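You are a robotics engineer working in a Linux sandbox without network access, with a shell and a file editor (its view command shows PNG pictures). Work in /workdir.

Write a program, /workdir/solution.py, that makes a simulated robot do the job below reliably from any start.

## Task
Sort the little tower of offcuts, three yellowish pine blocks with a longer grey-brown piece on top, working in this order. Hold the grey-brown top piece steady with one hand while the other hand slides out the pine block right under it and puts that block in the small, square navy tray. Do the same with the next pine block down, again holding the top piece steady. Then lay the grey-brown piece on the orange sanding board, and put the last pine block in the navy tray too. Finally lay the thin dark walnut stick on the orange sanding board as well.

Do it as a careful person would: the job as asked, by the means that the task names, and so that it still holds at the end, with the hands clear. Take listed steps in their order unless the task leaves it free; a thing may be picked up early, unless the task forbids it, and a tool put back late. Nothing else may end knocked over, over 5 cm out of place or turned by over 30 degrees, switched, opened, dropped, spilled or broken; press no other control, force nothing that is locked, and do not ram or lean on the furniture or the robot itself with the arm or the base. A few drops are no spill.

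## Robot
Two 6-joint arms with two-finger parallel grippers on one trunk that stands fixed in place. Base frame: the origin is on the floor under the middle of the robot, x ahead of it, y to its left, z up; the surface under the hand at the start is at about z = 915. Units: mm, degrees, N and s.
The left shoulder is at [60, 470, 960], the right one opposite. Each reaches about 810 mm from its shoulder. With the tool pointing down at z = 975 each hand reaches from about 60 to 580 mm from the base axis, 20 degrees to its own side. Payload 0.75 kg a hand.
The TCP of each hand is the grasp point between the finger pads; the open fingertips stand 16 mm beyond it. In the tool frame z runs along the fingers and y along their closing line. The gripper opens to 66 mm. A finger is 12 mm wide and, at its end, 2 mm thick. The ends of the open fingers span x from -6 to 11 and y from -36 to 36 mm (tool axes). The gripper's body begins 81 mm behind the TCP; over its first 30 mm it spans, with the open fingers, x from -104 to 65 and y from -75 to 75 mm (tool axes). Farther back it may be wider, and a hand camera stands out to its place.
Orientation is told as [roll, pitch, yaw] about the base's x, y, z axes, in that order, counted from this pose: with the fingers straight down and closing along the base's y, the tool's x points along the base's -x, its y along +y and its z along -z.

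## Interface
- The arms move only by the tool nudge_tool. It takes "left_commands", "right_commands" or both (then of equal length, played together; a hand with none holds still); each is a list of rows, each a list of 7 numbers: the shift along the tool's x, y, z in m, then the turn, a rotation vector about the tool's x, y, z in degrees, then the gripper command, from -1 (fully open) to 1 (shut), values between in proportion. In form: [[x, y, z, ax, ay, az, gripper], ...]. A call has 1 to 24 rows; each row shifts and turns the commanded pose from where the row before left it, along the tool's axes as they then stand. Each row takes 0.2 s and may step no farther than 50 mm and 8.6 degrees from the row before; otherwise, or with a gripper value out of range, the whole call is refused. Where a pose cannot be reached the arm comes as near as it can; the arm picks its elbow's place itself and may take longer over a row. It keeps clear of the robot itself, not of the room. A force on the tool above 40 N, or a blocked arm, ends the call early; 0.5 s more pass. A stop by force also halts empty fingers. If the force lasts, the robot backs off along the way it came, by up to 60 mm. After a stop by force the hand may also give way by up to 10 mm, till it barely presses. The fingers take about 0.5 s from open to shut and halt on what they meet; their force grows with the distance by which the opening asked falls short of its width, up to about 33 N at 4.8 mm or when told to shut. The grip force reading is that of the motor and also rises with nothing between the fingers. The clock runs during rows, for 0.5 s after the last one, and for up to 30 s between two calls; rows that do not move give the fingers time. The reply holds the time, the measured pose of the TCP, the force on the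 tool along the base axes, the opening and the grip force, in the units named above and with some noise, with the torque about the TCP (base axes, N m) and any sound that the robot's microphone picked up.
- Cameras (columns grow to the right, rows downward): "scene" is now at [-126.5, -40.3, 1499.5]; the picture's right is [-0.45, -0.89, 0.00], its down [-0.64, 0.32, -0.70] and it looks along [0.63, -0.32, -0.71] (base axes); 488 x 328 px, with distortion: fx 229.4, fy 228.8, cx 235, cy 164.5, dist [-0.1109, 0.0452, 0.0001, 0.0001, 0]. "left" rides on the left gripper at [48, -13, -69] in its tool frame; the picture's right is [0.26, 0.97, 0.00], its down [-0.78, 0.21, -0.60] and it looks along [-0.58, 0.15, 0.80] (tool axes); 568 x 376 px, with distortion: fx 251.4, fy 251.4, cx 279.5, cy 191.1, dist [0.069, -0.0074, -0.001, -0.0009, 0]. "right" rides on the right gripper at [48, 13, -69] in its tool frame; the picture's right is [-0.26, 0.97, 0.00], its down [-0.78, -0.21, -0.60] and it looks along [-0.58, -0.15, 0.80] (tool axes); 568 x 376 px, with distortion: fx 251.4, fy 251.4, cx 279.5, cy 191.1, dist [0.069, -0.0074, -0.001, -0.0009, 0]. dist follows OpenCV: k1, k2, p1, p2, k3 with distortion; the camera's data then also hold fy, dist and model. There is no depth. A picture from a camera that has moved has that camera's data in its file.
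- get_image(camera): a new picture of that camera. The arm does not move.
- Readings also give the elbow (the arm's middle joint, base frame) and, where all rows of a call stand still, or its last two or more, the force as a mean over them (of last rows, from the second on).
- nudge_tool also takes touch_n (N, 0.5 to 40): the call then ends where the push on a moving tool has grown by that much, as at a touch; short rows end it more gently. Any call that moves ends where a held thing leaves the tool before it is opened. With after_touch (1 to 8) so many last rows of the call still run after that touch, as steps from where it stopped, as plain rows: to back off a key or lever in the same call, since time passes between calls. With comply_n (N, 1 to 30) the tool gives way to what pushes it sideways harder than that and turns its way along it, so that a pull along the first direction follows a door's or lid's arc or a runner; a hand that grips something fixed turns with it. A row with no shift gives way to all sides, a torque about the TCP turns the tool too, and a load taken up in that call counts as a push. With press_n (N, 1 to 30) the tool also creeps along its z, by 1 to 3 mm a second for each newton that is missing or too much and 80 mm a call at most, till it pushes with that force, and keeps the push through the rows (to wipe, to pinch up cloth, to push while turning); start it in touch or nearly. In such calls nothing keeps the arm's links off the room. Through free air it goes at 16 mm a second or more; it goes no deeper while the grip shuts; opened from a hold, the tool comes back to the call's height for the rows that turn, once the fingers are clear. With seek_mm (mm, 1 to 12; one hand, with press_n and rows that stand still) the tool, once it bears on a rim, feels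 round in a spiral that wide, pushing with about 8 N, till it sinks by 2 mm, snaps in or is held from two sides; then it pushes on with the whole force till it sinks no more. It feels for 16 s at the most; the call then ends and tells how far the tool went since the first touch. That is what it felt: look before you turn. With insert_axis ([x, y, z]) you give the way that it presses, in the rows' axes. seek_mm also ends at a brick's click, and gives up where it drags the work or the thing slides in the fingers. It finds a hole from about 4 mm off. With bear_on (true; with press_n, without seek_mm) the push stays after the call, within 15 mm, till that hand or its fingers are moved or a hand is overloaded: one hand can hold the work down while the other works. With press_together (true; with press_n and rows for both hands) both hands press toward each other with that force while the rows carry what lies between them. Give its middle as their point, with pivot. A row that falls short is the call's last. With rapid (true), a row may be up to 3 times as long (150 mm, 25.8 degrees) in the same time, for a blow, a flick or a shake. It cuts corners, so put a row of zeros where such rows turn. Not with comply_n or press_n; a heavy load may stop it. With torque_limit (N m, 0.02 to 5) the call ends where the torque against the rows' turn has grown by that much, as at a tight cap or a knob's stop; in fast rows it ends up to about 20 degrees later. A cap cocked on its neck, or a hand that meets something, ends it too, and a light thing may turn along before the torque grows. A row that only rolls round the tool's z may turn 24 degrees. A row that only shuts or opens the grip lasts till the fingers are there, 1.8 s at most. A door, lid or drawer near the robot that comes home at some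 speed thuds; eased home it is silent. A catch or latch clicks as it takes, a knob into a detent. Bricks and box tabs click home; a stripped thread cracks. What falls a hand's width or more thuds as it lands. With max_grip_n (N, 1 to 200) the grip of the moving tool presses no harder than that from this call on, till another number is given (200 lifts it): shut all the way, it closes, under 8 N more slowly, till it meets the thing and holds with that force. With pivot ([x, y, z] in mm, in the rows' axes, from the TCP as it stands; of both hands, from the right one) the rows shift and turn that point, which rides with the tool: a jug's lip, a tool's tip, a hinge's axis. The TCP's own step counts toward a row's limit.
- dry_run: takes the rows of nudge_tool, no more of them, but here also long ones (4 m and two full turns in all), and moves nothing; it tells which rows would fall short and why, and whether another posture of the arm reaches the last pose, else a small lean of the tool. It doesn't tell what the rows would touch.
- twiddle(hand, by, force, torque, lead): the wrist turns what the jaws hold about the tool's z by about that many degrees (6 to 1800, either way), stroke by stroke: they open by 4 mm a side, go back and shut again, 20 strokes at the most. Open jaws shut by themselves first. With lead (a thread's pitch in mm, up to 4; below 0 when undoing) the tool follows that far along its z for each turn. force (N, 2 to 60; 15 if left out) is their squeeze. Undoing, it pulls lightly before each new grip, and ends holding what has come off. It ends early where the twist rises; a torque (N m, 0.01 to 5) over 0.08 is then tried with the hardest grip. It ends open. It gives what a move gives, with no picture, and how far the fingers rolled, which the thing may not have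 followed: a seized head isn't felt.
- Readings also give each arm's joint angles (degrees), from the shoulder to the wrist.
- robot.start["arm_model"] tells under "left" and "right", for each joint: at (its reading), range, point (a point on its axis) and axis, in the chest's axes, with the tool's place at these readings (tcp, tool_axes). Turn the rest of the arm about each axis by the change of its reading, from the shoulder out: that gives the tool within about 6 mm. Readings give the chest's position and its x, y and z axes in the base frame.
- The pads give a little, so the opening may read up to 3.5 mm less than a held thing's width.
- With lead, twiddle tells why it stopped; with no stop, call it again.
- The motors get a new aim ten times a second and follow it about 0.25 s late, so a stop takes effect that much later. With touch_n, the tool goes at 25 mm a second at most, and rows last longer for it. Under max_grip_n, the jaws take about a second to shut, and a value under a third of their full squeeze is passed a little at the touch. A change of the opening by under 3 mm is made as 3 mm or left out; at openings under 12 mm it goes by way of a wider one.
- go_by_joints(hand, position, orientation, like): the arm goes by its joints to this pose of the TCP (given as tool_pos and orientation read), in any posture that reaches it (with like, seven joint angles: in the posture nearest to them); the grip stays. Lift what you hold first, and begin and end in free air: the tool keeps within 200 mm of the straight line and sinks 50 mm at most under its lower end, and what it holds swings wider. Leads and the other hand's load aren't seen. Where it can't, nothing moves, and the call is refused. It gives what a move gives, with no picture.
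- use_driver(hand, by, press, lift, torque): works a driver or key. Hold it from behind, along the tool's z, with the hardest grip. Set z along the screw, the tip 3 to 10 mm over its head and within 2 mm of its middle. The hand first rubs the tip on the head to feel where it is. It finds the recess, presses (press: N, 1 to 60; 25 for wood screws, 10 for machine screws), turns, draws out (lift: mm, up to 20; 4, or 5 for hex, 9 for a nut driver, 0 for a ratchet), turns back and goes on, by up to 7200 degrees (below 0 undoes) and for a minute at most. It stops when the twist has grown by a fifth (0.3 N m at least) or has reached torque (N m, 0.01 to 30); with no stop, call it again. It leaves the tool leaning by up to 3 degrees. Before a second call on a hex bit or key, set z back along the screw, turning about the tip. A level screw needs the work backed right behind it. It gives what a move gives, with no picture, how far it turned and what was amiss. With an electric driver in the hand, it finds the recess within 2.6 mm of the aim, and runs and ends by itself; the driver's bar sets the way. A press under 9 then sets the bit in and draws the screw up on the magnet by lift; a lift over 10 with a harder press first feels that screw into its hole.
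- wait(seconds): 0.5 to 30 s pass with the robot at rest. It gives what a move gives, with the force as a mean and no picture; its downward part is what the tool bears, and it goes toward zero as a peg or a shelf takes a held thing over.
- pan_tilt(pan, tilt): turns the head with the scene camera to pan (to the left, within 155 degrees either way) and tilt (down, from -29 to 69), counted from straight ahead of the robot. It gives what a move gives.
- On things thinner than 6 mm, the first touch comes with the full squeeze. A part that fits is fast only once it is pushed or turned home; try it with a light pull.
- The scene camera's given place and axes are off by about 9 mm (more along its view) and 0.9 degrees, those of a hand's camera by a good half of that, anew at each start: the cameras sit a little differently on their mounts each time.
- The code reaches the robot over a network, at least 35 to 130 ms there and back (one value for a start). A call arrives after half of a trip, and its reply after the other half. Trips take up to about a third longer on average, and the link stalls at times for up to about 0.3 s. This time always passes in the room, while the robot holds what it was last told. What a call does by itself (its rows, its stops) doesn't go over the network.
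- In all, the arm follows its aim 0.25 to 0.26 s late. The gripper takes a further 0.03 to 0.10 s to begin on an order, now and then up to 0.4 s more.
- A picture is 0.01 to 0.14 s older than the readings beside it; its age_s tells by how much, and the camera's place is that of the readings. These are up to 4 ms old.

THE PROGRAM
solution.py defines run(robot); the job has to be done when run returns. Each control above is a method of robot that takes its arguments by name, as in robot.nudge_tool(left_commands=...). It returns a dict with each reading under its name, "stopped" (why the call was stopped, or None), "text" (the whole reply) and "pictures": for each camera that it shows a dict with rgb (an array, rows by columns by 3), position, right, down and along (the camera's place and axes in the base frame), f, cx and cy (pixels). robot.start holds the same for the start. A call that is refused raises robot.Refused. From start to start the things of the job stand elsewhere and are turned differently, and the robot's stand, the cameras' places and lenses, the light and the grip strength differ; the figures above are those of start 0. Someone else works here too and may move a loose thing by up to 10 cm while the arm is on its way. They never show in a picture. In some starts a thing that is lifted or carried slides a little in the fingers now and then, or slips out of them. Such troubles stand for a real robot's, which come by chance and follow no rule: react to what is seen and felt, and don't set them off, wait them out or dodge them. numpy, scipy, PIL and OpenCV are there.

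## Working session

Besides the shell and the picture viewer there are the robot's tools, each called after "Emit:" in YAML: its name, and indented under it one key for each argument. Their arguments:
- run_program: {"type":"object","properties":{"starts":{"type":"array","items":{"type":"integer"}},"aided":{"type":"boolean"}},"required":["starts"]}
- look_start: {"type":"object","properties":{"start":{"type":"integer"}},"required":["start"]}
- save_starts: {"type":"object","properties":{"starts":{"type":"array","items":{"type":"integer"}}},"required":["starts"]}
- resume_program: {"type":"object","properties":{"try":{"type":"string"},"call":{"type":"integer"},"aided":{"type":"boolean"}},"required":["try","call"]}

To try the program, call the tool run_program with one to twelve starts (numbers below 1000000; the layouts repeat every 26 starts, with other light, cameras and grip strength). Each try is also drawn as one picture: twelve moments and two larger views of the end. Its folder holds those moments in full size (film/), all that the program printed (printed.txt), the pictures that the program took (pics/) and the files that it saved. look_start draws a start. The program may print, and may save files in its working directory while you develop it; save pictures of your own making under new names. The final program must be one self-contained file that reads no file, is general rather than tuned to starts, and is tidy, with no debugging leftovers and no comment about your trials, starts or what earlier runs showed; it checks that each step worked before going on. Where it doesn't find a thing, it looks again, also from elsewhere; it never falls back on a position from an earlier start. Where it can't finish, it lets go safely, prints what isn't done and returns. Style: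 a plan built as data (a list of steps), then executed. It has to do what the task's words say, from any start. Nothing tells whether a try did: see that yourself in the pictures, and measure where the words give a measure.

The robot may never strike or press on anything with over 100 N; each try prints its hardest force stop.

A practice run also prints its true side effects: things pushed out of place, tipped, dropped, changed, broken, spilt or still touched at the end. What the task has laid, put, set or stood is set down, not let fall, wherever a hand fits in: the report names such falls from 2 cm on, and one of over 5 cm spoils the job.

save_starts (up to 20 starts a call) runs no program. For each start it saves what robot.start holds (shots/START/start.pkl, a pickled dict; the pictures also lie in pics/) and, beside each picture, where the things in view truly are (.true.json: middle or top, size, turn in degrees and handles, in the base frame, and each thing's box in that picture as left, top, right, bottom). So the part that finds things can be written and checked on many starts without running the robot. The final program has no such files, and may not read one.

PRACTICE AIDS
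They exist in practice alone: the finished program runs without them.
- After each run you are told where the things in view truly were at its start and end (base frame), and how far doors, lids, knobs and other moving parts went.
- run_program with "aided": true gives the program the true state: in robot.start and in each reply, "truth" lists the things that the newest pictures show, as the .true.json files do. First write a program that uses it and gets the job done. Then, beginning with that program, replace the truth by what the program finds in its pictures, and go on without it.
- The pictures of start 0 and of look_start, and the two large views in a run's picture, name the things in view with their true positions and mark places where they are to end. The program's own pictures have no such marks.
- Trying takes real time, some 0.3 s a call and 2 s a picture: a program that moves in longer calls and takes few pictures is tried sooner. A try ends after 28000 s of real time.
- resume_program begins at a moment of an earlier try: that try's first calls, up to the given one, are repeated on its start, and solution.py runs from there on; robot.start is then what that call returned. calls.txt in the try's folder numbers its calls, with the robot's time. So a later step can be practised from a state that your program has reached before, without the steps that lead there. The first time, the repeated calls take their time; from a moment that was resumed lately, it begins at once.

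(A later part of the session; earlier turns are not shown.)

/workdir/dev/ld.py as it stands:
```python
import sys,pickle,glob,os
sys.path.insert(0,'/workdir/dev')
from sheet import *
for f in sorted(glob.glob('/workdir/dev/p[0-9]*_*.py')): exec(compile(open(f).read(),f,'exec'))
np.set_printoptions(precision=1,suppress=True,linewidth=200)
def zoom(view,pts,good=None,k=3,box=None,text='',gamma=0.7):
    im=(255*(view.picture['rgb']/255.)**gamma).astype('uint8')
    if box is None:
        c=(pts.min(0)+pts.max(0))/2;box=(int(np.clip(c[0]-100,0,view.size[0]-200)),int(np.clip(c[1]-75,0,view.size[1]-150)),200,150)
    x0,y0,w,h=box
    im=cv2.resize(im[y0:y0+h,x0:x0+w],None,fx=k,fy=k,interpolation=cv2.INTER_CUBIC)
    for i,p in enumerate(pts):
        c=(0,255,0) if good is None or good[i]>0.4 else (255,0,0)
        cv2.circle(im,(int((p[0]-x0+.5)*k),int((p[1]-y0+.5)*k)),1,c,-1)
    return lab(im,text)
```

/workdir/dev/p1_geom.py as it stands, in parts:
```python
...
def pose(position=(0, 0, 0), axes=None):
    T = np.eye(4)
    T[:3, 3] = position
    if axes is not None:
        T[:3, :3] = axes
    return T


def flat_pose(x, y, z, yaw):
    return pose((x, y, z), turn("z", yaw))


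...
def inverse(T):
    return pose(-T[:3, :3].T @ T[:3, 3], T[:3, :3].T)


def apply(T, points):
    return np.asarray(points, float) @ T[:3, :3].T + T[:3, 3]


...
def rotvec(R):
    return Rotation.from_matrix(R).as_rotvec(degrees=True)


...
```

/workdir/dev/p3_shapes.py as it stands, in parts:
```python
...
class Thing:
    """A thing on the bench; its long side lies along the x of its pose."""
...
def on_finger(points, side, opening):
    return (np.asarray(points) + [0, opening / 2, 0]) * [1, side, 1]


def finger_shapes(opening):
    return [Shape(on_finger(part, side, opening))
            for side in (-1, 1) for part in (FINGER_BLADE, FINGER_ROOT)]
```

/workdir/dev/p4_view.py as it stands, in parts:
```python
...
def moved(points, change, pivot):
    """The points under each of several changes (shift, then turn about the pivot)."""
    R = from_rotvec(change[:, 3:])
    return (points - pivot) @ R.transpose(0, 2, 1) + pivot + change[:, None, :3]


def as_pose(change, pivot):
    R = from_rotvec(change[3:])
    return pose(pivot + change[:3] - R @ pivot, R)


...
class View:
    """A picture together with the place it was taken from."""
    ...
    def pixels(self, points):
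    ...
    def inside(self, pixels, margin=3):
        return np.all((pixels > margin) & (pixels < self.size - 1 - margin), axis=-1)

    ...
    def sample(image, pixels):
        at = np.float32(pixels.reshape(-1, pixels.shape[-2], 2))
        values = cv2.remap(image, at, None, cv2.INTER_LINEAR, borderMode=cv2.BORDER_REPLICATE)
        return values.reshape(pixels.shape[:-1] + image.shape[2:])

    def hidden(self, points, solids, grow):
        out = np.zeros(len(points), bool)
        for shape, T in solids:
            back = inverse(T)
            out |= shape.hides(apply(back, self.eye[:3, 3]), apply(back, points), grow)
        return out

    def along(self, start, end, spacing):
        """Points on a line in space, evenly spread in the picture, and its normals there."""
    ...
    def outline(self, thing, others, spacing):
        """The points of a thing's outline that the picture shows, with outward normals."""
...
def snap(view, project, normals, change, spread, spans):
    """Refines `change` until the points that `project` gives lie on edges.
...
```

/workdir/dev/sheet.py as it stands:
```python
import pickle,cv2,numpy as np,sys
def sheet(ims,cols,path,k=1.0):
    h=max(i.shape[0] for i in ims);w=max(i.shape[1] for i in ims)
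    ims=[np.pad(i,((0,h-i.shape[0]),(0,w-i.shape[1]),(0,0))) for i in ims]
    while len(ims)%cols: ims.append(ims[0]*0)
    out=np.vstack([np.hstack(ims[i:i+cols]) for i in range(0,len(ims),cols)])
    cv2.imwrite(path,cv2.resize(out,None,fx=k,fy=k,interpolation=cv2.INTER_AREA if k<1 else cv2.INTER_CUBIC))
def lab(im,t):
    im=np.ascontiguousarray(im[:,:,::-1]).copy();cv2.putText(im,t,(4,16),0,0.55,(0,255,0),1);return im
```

View /workdir/v/a.png

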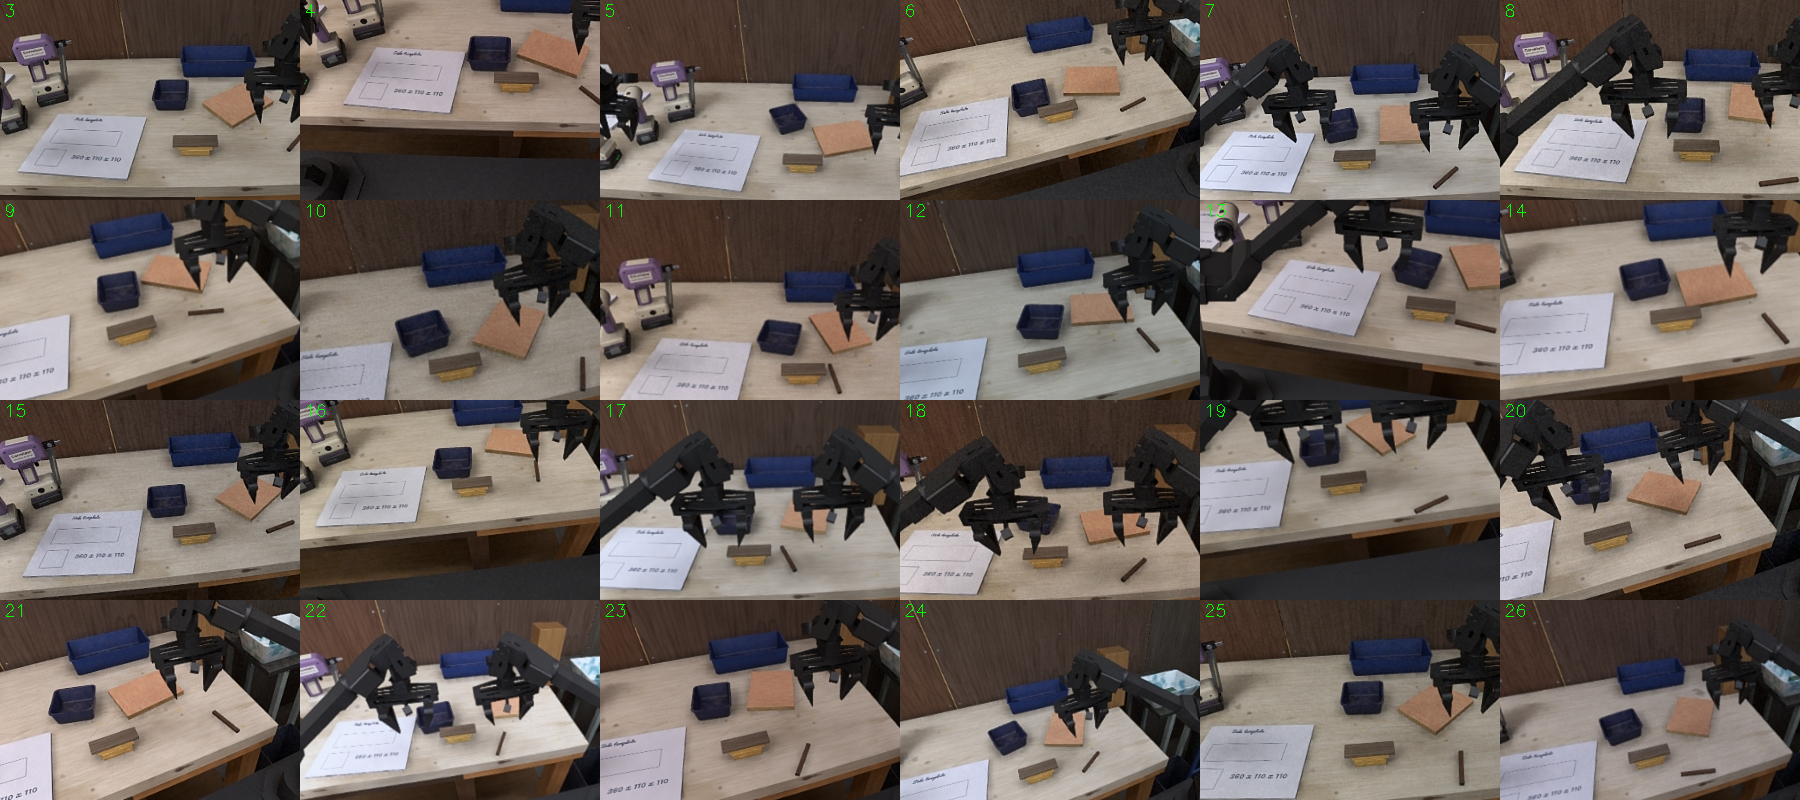

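```bash
cd /workdir; cat > /tmp/d.py <<'E'
exec(open('/workdir/dev/ld.py').read())
COL={'pine':((-0.7,.17,.75),(.6,.14,.3)),'grey':((-0.85,.09,.07),(.4,.08,.09)),'orange':((-.25,.22,.14),(.3,.08,.09)),'walnut':((-1.15,.22,.11),(.35,.09,.12)),'navy':((-1.5,-.12,-.55),(.5,.15,.25))}
def tone(v,at):
    g=np.mgrid[-200:201:12,-200:201:12].reshape(2,-1).T; P=np.c_[g+at[:2],np.full(len(g),915.)]; px=v.pixels(P)
    ok=v.inside(px)&~v.hidden(P,v.blockers,2)&(apply(inverse(v.eye),P)[:,2]>20)
    c=v.sample(v.rgb,px[ok][None])[0]; l=c.sum(1); bench=np.median(c[(l>np.percentile(l,60))&(l<np.percentile(l,85))],0)
    f=np.log((v.rgb+3)/(bench+3)); return np.stack([f[...,1],f[...,0]-f[...,1],f[...,1]-f[...,2]],-1).astype('float32')
def like(t,c): m,s=COL[c]; return (1/(1+(((t-m)/s)**2).sum(-1)**2/9)).astype('float32')
def calibrate(pic,side,opening):
    mount=pose([47.8,-12.8,-69.2],[[.256,-.7757,-.5769],[.9667,.2056,.1525],[0,-.5967,.8025]])
    if side=='right': mount=np.diag([1,-1,1,1.])@mount@np.diag([-1,1,1,1.])
    mount[:3,:3]=Rotation.from_matrix(mount[:3,:3]).as_matrix()
    v=View(pic,mount,np.zeros(3));P=[];N=[]
    for sd in(-1,1):
        for k,(a,b,part) in enumerate([(TIP_LOW,TIP_HIGH,1),(TIP_HIGH,ROOT_HIGH,.45),(TIP_OUTER,ROOT_OUTER,.45)]):
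            a,b=on_finger([a,a+(b-a)*part],sd,opening)
            p,n=v.along(a,b,3);p,n=p[1:-1],n[1:-1]
            c=v.pixels(on_finger([4,4,0],sd,opening));n=n*np.sign(((v.pixels(p)-c)*n).sum(1))[:,None]
            P.append(p);N.append(n)
    P,N=np.vstack(P),np.vstack(N)
    proj=lambda c:v.pixels(moved(P,c,mount[:3,3]))
    C=np.array(list(itertools.product(np.arange(-14,14.1,1.25),np.arange(-14,14.1,1.25),(-10,-6,-2,2,6,10))));C=np.c_[C,0*C]
    px=proj(C);g=v.shade[...,0].copy()
    sc=np.tanh((v.sample(g,px+2.5*N)-v.sample(g,px-2.5*N))/3).mean(1)
    c,good=snap(v,proj,N,C[sc.argmax()],np.array([5,5,5,.4,.4,.4]),(5,3,2,2))
    return inverse(as_pose(c,mount[:3,3]))@mount,good.mean(),c
def things_of(truth):
    out=[]
    for t in truth:
        c={'grey offcut':'grey','pine offcut':'pine','orange sanding board':'orange','short walnut trim':'walnut','small navy tray':'navy'}.get(t['name'])
        if c and 'size' in t:
            th=Thing(t['name'],c,t['size'],shape=TRAY_SHAPE if c=='navy' else None); p=np.array(t['centre']); p[2]=np.mean(t['foot_top_z']); th.pose=flat_pose(*p,t['yaw']); out.append(th)
    return out
def sight(v,things,others,spacing):
    P,N,C=[],[],[]
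    for th in things:
        p,n=v.outline(th,others,spacing)
        far=v.eye[:3,3]+(p-v.eye[:3,3])*3
        k=~v.hidden(far,[(o.shape,o.pose) for o in others if o is not th and o.colour==th.colour],0.3)
        P.append(p[k]);N.append(n[k]);C+=[th.colour]*k.sum()
    return np.vstack(P),np.vstack(N),np.array(C)
def fit(pic,hand,mount,width,things,others,spread,seed=0):
    rng=np.random.default_rng(seed);c=np.zeros(6);piv=hand[:3,3]
    def view(c):
        H=inverse(as_pose(c,piv))@hand
        return View(pic,H@mount,piv,[(s,H) for s in finger_shapes(width)]),H
    v0,_=view(c);t=tone(v0,things[0].place);L={k:like(t,k) for k in set(x.colour for x in things)}
    cov=np.diag(spread**2)
    for d in(12,9,6,4,3,2.5):
        P,N,C=sight(view(c)[0],things,others,6)
        S=c+rng.standard_normal((1500,6))@np.linalg.cholesky(cov).T
        px=v0.pixels(moved(P,S,piv));sc=np.zeros(px.shape[:2])
        e=np.tanh(np.linalg.norm(v0.sample(v0.shade,px+d*N)-v0.sample(v0.shade,px-d*N),axis=-1)/3)
        for k in L:
            m=C==k
            if m.any(): sc[:,m]=v0.sample(L[k],px[:,m]-d*N[m])*(0.3+e[:,m])-0.3*v0.sample(L[k],px[:,m]+d*N[m])
        sc=sc.mean(1)-0.004*((S/spread)**2).sum(1)
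        el=S[np.argsort(-sc)[:40]];c=el.mean(0);cov=np.cov(el.T)*1.3+np.diag((spread*.05)**2)
    for spans in((5,3),(2,2)):
        P,N,C=sight(view(c)[0],things,others,4)
        c,good=snap(v0,lambda x:v0.pixels(moved(P,x,piv)),N,c,spread,spans)
    v,H=view(c);return v,H,P,good,C,t,N
if __name__=='__main__':
  ims=[];ST={}
  for s in(0,2,7,13):
    D=pickle.load(open(f'runs/006_start{s}/data.pkl','rb'));st=pickle.load(open(f'shots/{s}/start.pkl','rb'));M={}
    for side in('left','right'):
        r=[calibrate(x['pic'],side,x['width']) for x in D if x['name'] in('r0','stick0','board0','l0','tray0') and x['cam']==side]
        print(s,side,[(round(x[1],2),x[2][:3]) for x in r]);M[side]=max(r,key=lambda x:x[1])[0]
    for x in D:
        if x['cam']=='scene':continue
        th=things_of(D[0]['truth']);n=x['name']
        tg=[t for t in th if t.colour in({'st':['walnut'],'bo':['orange'],'tr':['navy']}.get(n[:2],['grey','pine']))]
        if not tg: continue
        v,H,P,good,C,t,N=fit(x['pic'],x['read'],M[x['cam']],x['width'],tg,th,np.array([7,7,7,4,4,4.]))
        dR=H[:3,:3]@x['read'][:3,:3].T
        print('  %-7s shift'%n,H[:3,3]-x['read'][:3,3],'rot base',rotvec(dR),'tool',rotvec(x['read'][:3,:3].T@H[:3,:3]),'q %.2f'%good.mean(),len(good))
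        for k in set(C): ST.setdefault(k,[]).append(v.sample(t,(v.pixels(P)-4*N)[C==k][None])[0])
        if s in(0,7) and n not in('l1','r1'): ims.append(zoom(v,v.pixels(P),good,k=1.8,text=f'{s} {n}'))
  np.set_printoptions(precision=2)
  for k,x in ST.items(): x=np.vstack(x);print(k,np.percentile(x,[10,50,90],axis=0).T.tolist())
  sheet(ims,5,'v/a.png')
E
time python /tmp/d.py
```

```text
0 left [(np.float64(0.87), array([-2.2,  6.2,  0.8])), (np.float64(0.97), array([-2.1,  6.3,  0.6]))]
0 right [(np.float64(0.53), array([ 2.4, -2.4,  4. ])), (np.float64(0.91), array([ 6.2, -3.9, -5.1])), (np.float64(0.95), array([ 6.2, -3.9, -5.1]))]
  r0      shift [  0.8 -11.6  -0.7] rot base [2.5 0.1 2.5] tool [-0.9 -2.5 -2.4] q 0.88 78
  r1      shift [  1.2 -15.   -0.7] rot base [ 3.8 -0.8  2.1] tool [-0.6 -3.8 -2.2] q 0.76 93
  r2      shift [  1.  -13.7   2. ] rot base [ 3.  -0.5  2.1] tool [-0.8 -3.  -2. ] q 0.66 122
  r3      shift [  1.  -12.8   2.3] rot base [ 2.6 -0.8  2.1] tool [-0.5 -2.6 -2.2] q 0.62 145
  l0      shift [1.5 3.7 1.1] rot base [-0.3 -0.7 -2.2] tool [ 0.6 -0.3  2.2] q 0.92 65
  l1      shift [2.6 3.  0.8] rot base [-0.3 -1.3 -1.8] tool [ 0.5 -0.3  2.1] q 0.94 76
  l2      shift [3.8 2.7 0.6] rot base [-0.6 -1.5 -2. ] tool [ 0.8 -0.6  2.4] q 0.81 97
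  l3      shift [2.5 4.  2. ] rot base [ 0.4 -1.2  0.4] tool [-1.   0.4  0.8] q 0.81 118
  stick0  shift [-1.3  1.7 -2.2] rot base [ 0.7 -0.6  2.6] tool [-0.3 -0.9 -2.6] q 0.97 70
  stick1  shift [-0.5  1.4 -0.7] rot base [ 0.4 -0.4  2.4] tool [-0.3 -0.5 -2.4] q 0.99 104
  board0  shift [-3.6 -8.  -2.1] rot base [ 1.5 -1.2  2.5] tool [-1.7 -1.7 -2.1] q 0.94 131
2 left [(np.float64(0.48), array([ 2.8, -3.2, -3.5])), (np.float64(0.97), array([ 3.9, -3.2,  1.6]))]
2 right [(np.float64(0.56), array([-0.3,  5.1, 10.7])), (np.float64(0.95), array([4.6, 2.8, 0.4])), (np.float64(0.95), array([4.6, 2.8, 0.4]))]Traceback (most recent call last):
  File "/tmp/d.py", line 72, in <module>
    th=things_of(D[0]['truth']);n=x['name']
  File "/tmp/d.py", line 32, in things_of
    th=Thing(t['name'],c,t['size'],shape=TRAY_SHAPE if c=='navy' else None); p=np.array(t['centre']); p[2]=np.mean(t['foot_top_z']); th.pose=flat_pose(*p,t['yaw']); out.append(th)
                                                                                        ~^^^^^^^^^^
KeyError: 'centre'

real	0m4.776s
user	0m4.651s
sys	0m0.363s
```

View /workdir/v/a.png

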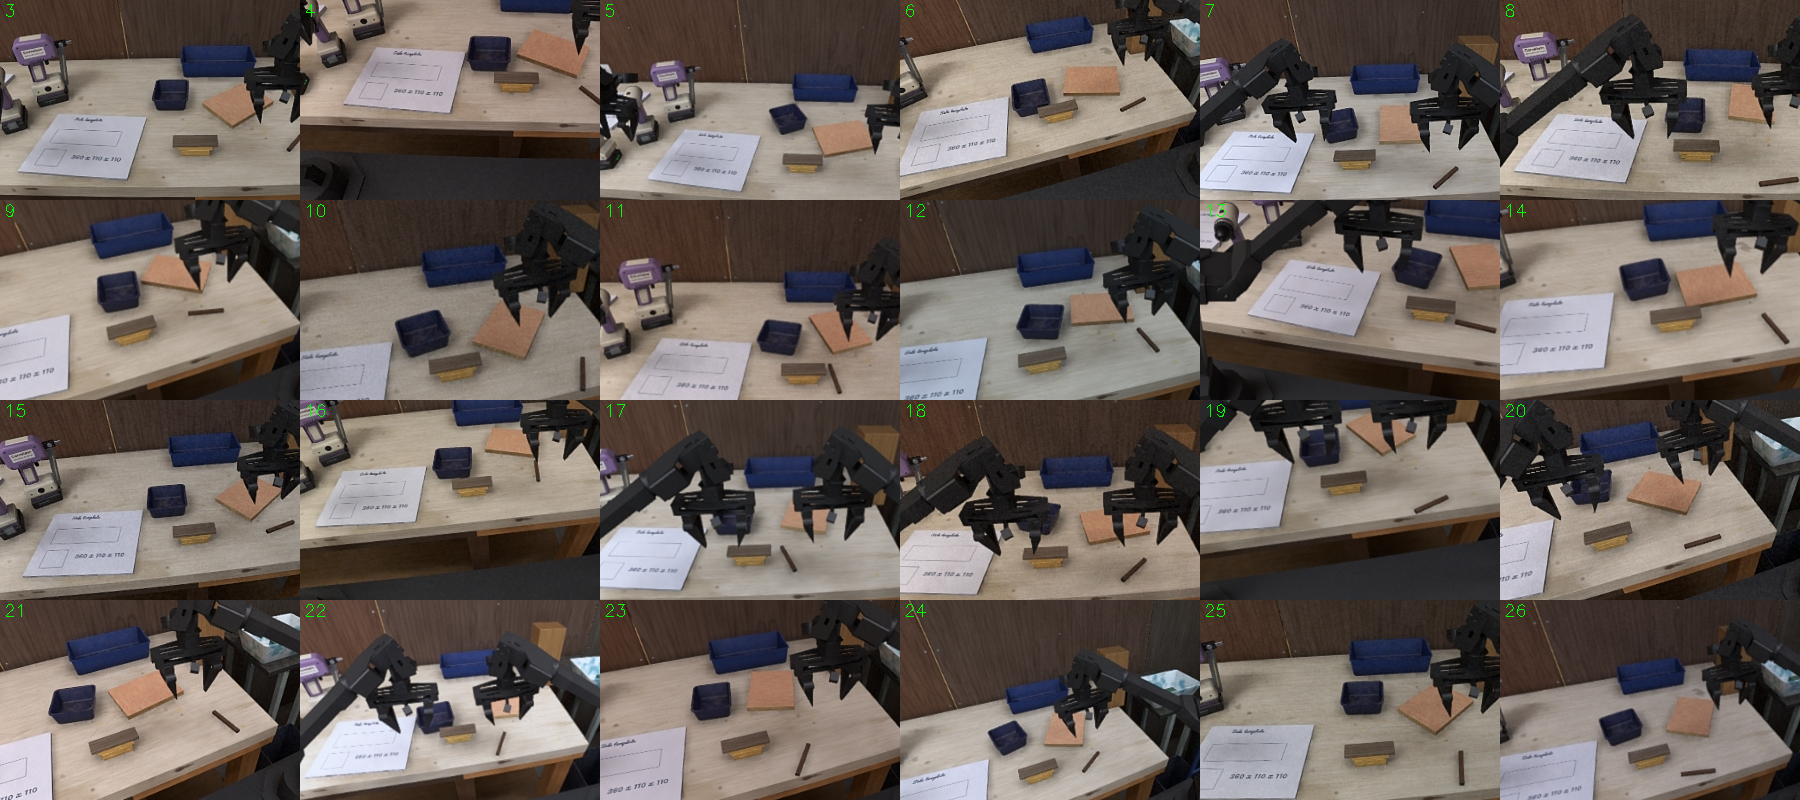

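```bash
cd /workdir; grep -ho '{"name": "small navy[^}]*}' shots/2/pics/*scene*.true.json; sed -i "s/p=np.array(t\['centre'\]);/p=np.array(t.get('centre',t.get('top',t.get('middle'))));/; s/print(s,side,\[(round(x\[1\],2)/print(s,side,[(round(float(x[1]),2)/" /tmp/d.py; time python /tmp/d.py | tail -n +14
```

```text
{"name": "small navy tray", "top": [579.0, 60.0, 918.0], "size": [106.0, 96.0], "yaw": 1.0}
2 left [(0.48, array([ 2.8, -3.2, -3.5])), (0.97, array([ 3.9, -3.2,  1.6]))]
2 right [(0.56, array([-0.3,  5.1, 10.7])), (0.95, array([4.6, 2.8, 0.4])), (0.95, array([4.6, 2.8, 0.4]))]Traceback (most recent call last):
  File "/tmp/d.py", line 72, in <module>
    th=things_of(D[0]['truth']);n=x['name']
  File "/tmp/d.py", line 32, in things_of
    th=Thing(t['name'],c,t['size'],shape=TRAY_SHAPE if c=='navy' else None); p=np.array(t.get('centre',t.get('top',t.get('middle')))); p[2]=np.mean(t['foot_top_z']); th.pose=flat_pose(*p,t['yaw']); out.append(th)
                                                                                                                                                    ~^^^^^^^^^^^^^^
KeyError: 'foot_top_z'

real	0m6.228s
user	0m6.149s
sys	0m0.361s
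```

```bash
cd /workdir; python - <<'E'
import re
s=open('/tmp/d.py').read()
s=s.replace("th=Thing(t['name'],c,t['size'],shape","th=Thing(t['name'],c,t['size'] if c!='navy' else (130,120,55),shape").replace("p[2]=np.mean(t['foot_top_z'])","p[2]=np.mean(t.get('foot_top_z',(915,970)))")
s=s.replace("th=things_of(D[0]['truth']);n=x['name']","th=things_of(D[0]['truth']);n=x['name']\n        if not any(t.colour=='navy' for t in th): th+=[t for t in things_of(x['truth']) if t.colour=='navy']")
open('/tmp/d.py','w').write(s)
E
time python /tmp/d.py | tail -n +16
```

```text
Traceback (most recent call last):
  File "/tmp/d.py", line 76, in <module>
    v,H,P,good,C,t,N=fit(x['pic'],x['read'],M[x['cam']],x['width'],tg,th,np.array([7,7,7,4,4,4.]))
                     ~~~^^^^^^^^^^^^^^^^^^^^^^^^^^^^^^^^^^^^^^^^^^^^^^^^^^^^^^^^^^^^^^^^^^^^^^^^^^
  File "/tmp/d.py", line 53, in fit
    e=np.tanh(np.linalg.norm(v0.sample(v0.shade,px+d*N)-v0.sample(v0.shade,px-d*N),axis=-1)/3)
                             ~~~~~~~~~^^^^^^^^^^^^^^^^^
  File "/workdir/dev/p4_view.py", line 58, in sample
    at = np.float32(pixels.reshape(-1, pixels.shape[-2], 2))
                    ~~~~~~~~~~~~~~^^^^^^^^^^^^^^^^^^^^^^^^^
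ValueError: cannot reshape array of size 0 into shape (0,2)

real	0m4.391s
user	0m4.483s
sys	0m0.211s
```

```bash
cd /workdir; python - <<'E'
s=open('/tmp/d.py').read()
s=s.replace("        v,H,P,good,C,t,N=fit(x['pic'],x['read'],M[x['cam']],x['width'],tg,th,np.array([7,7,7,4,4,4.]))","        try: v,H,P,good,C,t,N=fit(x['pic'],x['read'],M[x['cam']],x['width'],tg,th,np.array([7,7,7,4,4,4.]))\n        except ValueError: print(n,'lost');continue")
open('/tmp/d.py','w').write(s)
E
time python /tmp/d.py | tail -n +16
```

```text
2 right [(0.56, array([-0.3,  5.1, 10.7])), (0.95, array([4.6, 2.8, 0.4])), (0.95, array([4.6, 2.8, 0.4]))]
  r0      shift [  1.1 -10.3  -1.8] rot base [-0.4 -1.5  1.7] tool [ 0.9  0.4 -2.1] q 0.86 76
  r1      shift [  0.3 -14.6  -6.1] rot base [ 1.4 -1.8  1.5] tool [ 0.7 -1.4 -2.2] q 0.72 93
  r2      shift [ -0.6 -13.1  -3.4] rot base [ 0.7 -2.5  1.5] tool [ 1.2 -0.7 -2.7] q 0.65 121
  r3      shift [ -0.4 -13.4  -3.3] rot base [ 0.4 -2.3  1.4] tool [ 1.1 -0.4 -2.5] q 0.58 134
  l0      shift [1.1 0.6 4.8] rot base [-2.  -0.5  0.6] tool [-0.7 -2.  -0.2] q 0.89 73
  l1      shift [3.1 3.4 4.3] rot base [-1.5 -0.7  1.5] tool [-1.6 -1.5 -0.5] q 0.94 88
  l2      shift [4.3 3.6 3.4] rot base [-0.9 -0.7  1.7] tool [-1.8 -0.9 -0.4] q 0.89 103
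  l3      shift [4.6 3.7 3.2] rot base [-0.7 -0.8  1.2] tool [-1.5 -0.7  0.1] q 0.90 131
  stick0  shift [ -3.6   2.2 -13.5] rot base [ 2.1 -3.6  1.9] tool [ 3.4 -1.2 -2.9] q 0.86 75
  stick1  shift [ 0.5 -0.  -3.9] rot base [-0.3 -1.3  2.1] tool [ 0.7  0.5 -2.3] q 0.84 105
  board0  shift [-7.9  5.  -2.5] rot base [-2.5 -2.9  1.4] tool [ 2.8 -1.6 -2.5] q 0.95 137
  tray0   shift [ 4.2 -5.8 -3.5] rot base [-2.1 -0.9 -0.7] tool [ 1.1 -2.1  0.3] q 0.86 99
7 left [(0.49, array([-3.9, -2.7,  1.1])), (0.97, array([-3. , -2.6,  6. ]))]
7 right [(0.88, array([ 1.4, -4.5, -3.6])), (0.89, array([ 1.3, -4.5, -3.6])), (0.98, array([ 1.5, -4.5, -3.6]))]
  r0      shift [  1.4 -16.4  -0.2] rot base [0.9 1.9 2.3] tool [-2.5 -0.9 -1.5] q 0.78 73
  r1      shift [  2.1 -18.8  -2.4] rot base [3.5 1.6 2.3] tool [-2.6 -3.5 -1. ] q 0.71 90
  r2      shift [  2.6 -20.4   0.8] rot base [2.6 1.3 2.5] tool [-2.5 -2.6 -1.4] q 0.65 110
  r3      shift [  2.1 -20.3   1.7] rot base [2.2 1.  2.2] tool [-2.  -2.2 -1.2] q 0.57 126
  l0      shift [2.1 2.9 8.3] rot base [-4.2  2.2  2.8] tool [ 0.3 -4.3 -3.5] q 0.95 65
  l1      shift [ 6.8  3.7 11.3] rot base [-3.3  2.6  3.6] tool [-1.1 -3.3 -4.3] q 0.86 85
  l2      shift [10.4  6.7 11.3] rot base [-3.9  3.   3.3] tool [-1.1 -3.8 -4.3] q 0.91 98
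  l3      shift [10.9  9.6 11.8] rot base [-4.3  2.6  3.9] tool [-2.1 -4.3 -4.2] q 0.83 122
  stick0  shift [-0.9 -2.  -1.5] rot base [-1.5  1.7  1.3] tool [ 1.8 -0.  -1.9] q 1.00 70
  stick1  shift [-1.3 -3.3 -0.3] rot base [-0.6  1.1  1.2] tool [ 0.9  0.3 -1.5] q 1.00 105
  board0  shift [-3.2 -6.3  1. ] rot base [0.1 1.8 2.2] tool [-1.8  1.4 -1.7] q 0.96 151
  tray0   shift [-3.  -4.8  1.3] rot base [-3.1  1.5  3.7] tool [ 1.4 -1.1 -4.7] q 0.73 96
13 left [(0.46, array([ 5.3, -1.2, -4. ])), (0.95, array([ 6.4, -1.2,  0.9]))]
13 right [(0.69, array([ 5.9,  2.4, -0.8])), (0.95, array([ 6. ,  2.6, -0.6])), (0.98, array([ 6.1,  2.5, -0.5]))]
  r0      shift [  1.9 -11.9  -2.2] rot base [-0.3 -0.9  1.8] tool [ 0.3  0.3 -2. ] q 0.88 75
  r1      shift [  0.1 -14.6  -5.1] rot base [ 1.4 -1.   2.2] tool [-0.5 -1.4 -2.4] q 0.74 96
  r2      shift [ -0.9 -13.7  -2.8] rot base [ 0.8 -1.7  2.3] tool [ 0.1 -0.8 -2.9] q 0.67 121
  r3      shift [ -1.4 -12.9  -2.2] rot base [ 0.5 -1.7  2. ] tool [ 0.2 -0.5 -2.6] q 0.60 140
  l0      shift [-0.1  5.3  2.5] rot base [-0.2  3.1  1.1] tool [ 2.  -0.2 -2.6] q 0.90 68
  l1      shift [0.9 2.4 4.3] rot base [-1.   3.7  0.2] tool [ 2.2 -1.  -3. ] q 0.92 86
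  l2      shift [1.8 1.1 5.7] rot base [-1.5  3.7  0.2] tool [ 1.8 -1.5 -3.3] q 0.89 103
  l3      shift [2.3 0.9 5.7] rot base [-2.2  3.3 -0.4] tool [ 2.  -2.3 -2.7] q 0.84 139
  stick0  shift [ 0.9 -1.  -2.9] rot base [-0.6 -1.4  1.9] tool [ 0.9  0.4 -2.2] q 0.84 72
  stick1  shift [ 1.1 -0.6 -2.9] rot base [-0.1 -0.8  2.3] tool [ 0.2 -0.1 -2.5] q 0.86 102
  board0  shift [-0.1  1.  -0.6] rot base [-1.5 -1.1  1. ] tool [ 1.4 -0.2 -1.6] q 0.99 128
  tray0   shift [ 3.2  0.4 -5. ] rot base [-0.2  2.8  2.7] tool [ 0.7  1.8 -3.4] q 0.69 84
pine [[-1.5406141757965088, -1.0198487043380737, -0.6501061916351318], [0.17488738298416137, 0.23473119735717773, 0.3362871527671814], [0.31226434707641604, 0.5544482469558716, 0.7543963670730591]]
grey [[-1.0911647081375122, -0.6315823197364807, -0.4783916175365448], [0.045130372047424316, 0.07041899859905243, 0.13163454830646515], [0.005799539387226105, 0.03161041811108589, 0.12089023739099503]]
walnut [[-1.2629803657531737, -1.0844755172729492, -0.9607774257659912], [0.17763082683086395, 0.20794296264648438, 0.25408446192741396], [0.054383060336112975, 0.07905542850494385, 0.13317125737667088]]
orange [[-0.3075873196125031, -0.17260155081748962, -0.05071792528033252], [0.15502774119377136, 0.19353365898132324, 0.23391593098640442], [0.11612254232168198, 0.13019219040870667, 0.1486458271741867]]
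navy [[-1.64848895072937, -1.3517658710479736, -1.0821244716644285], [-0.10761240571737289, -0.019666600972414017, 0.012152774818241598], [-0.5687064886093139, -0.2937905788421631, -0.0928719639778137]]
real	0m16.115s
user	0m16.177s
sys	0m0.668s
```

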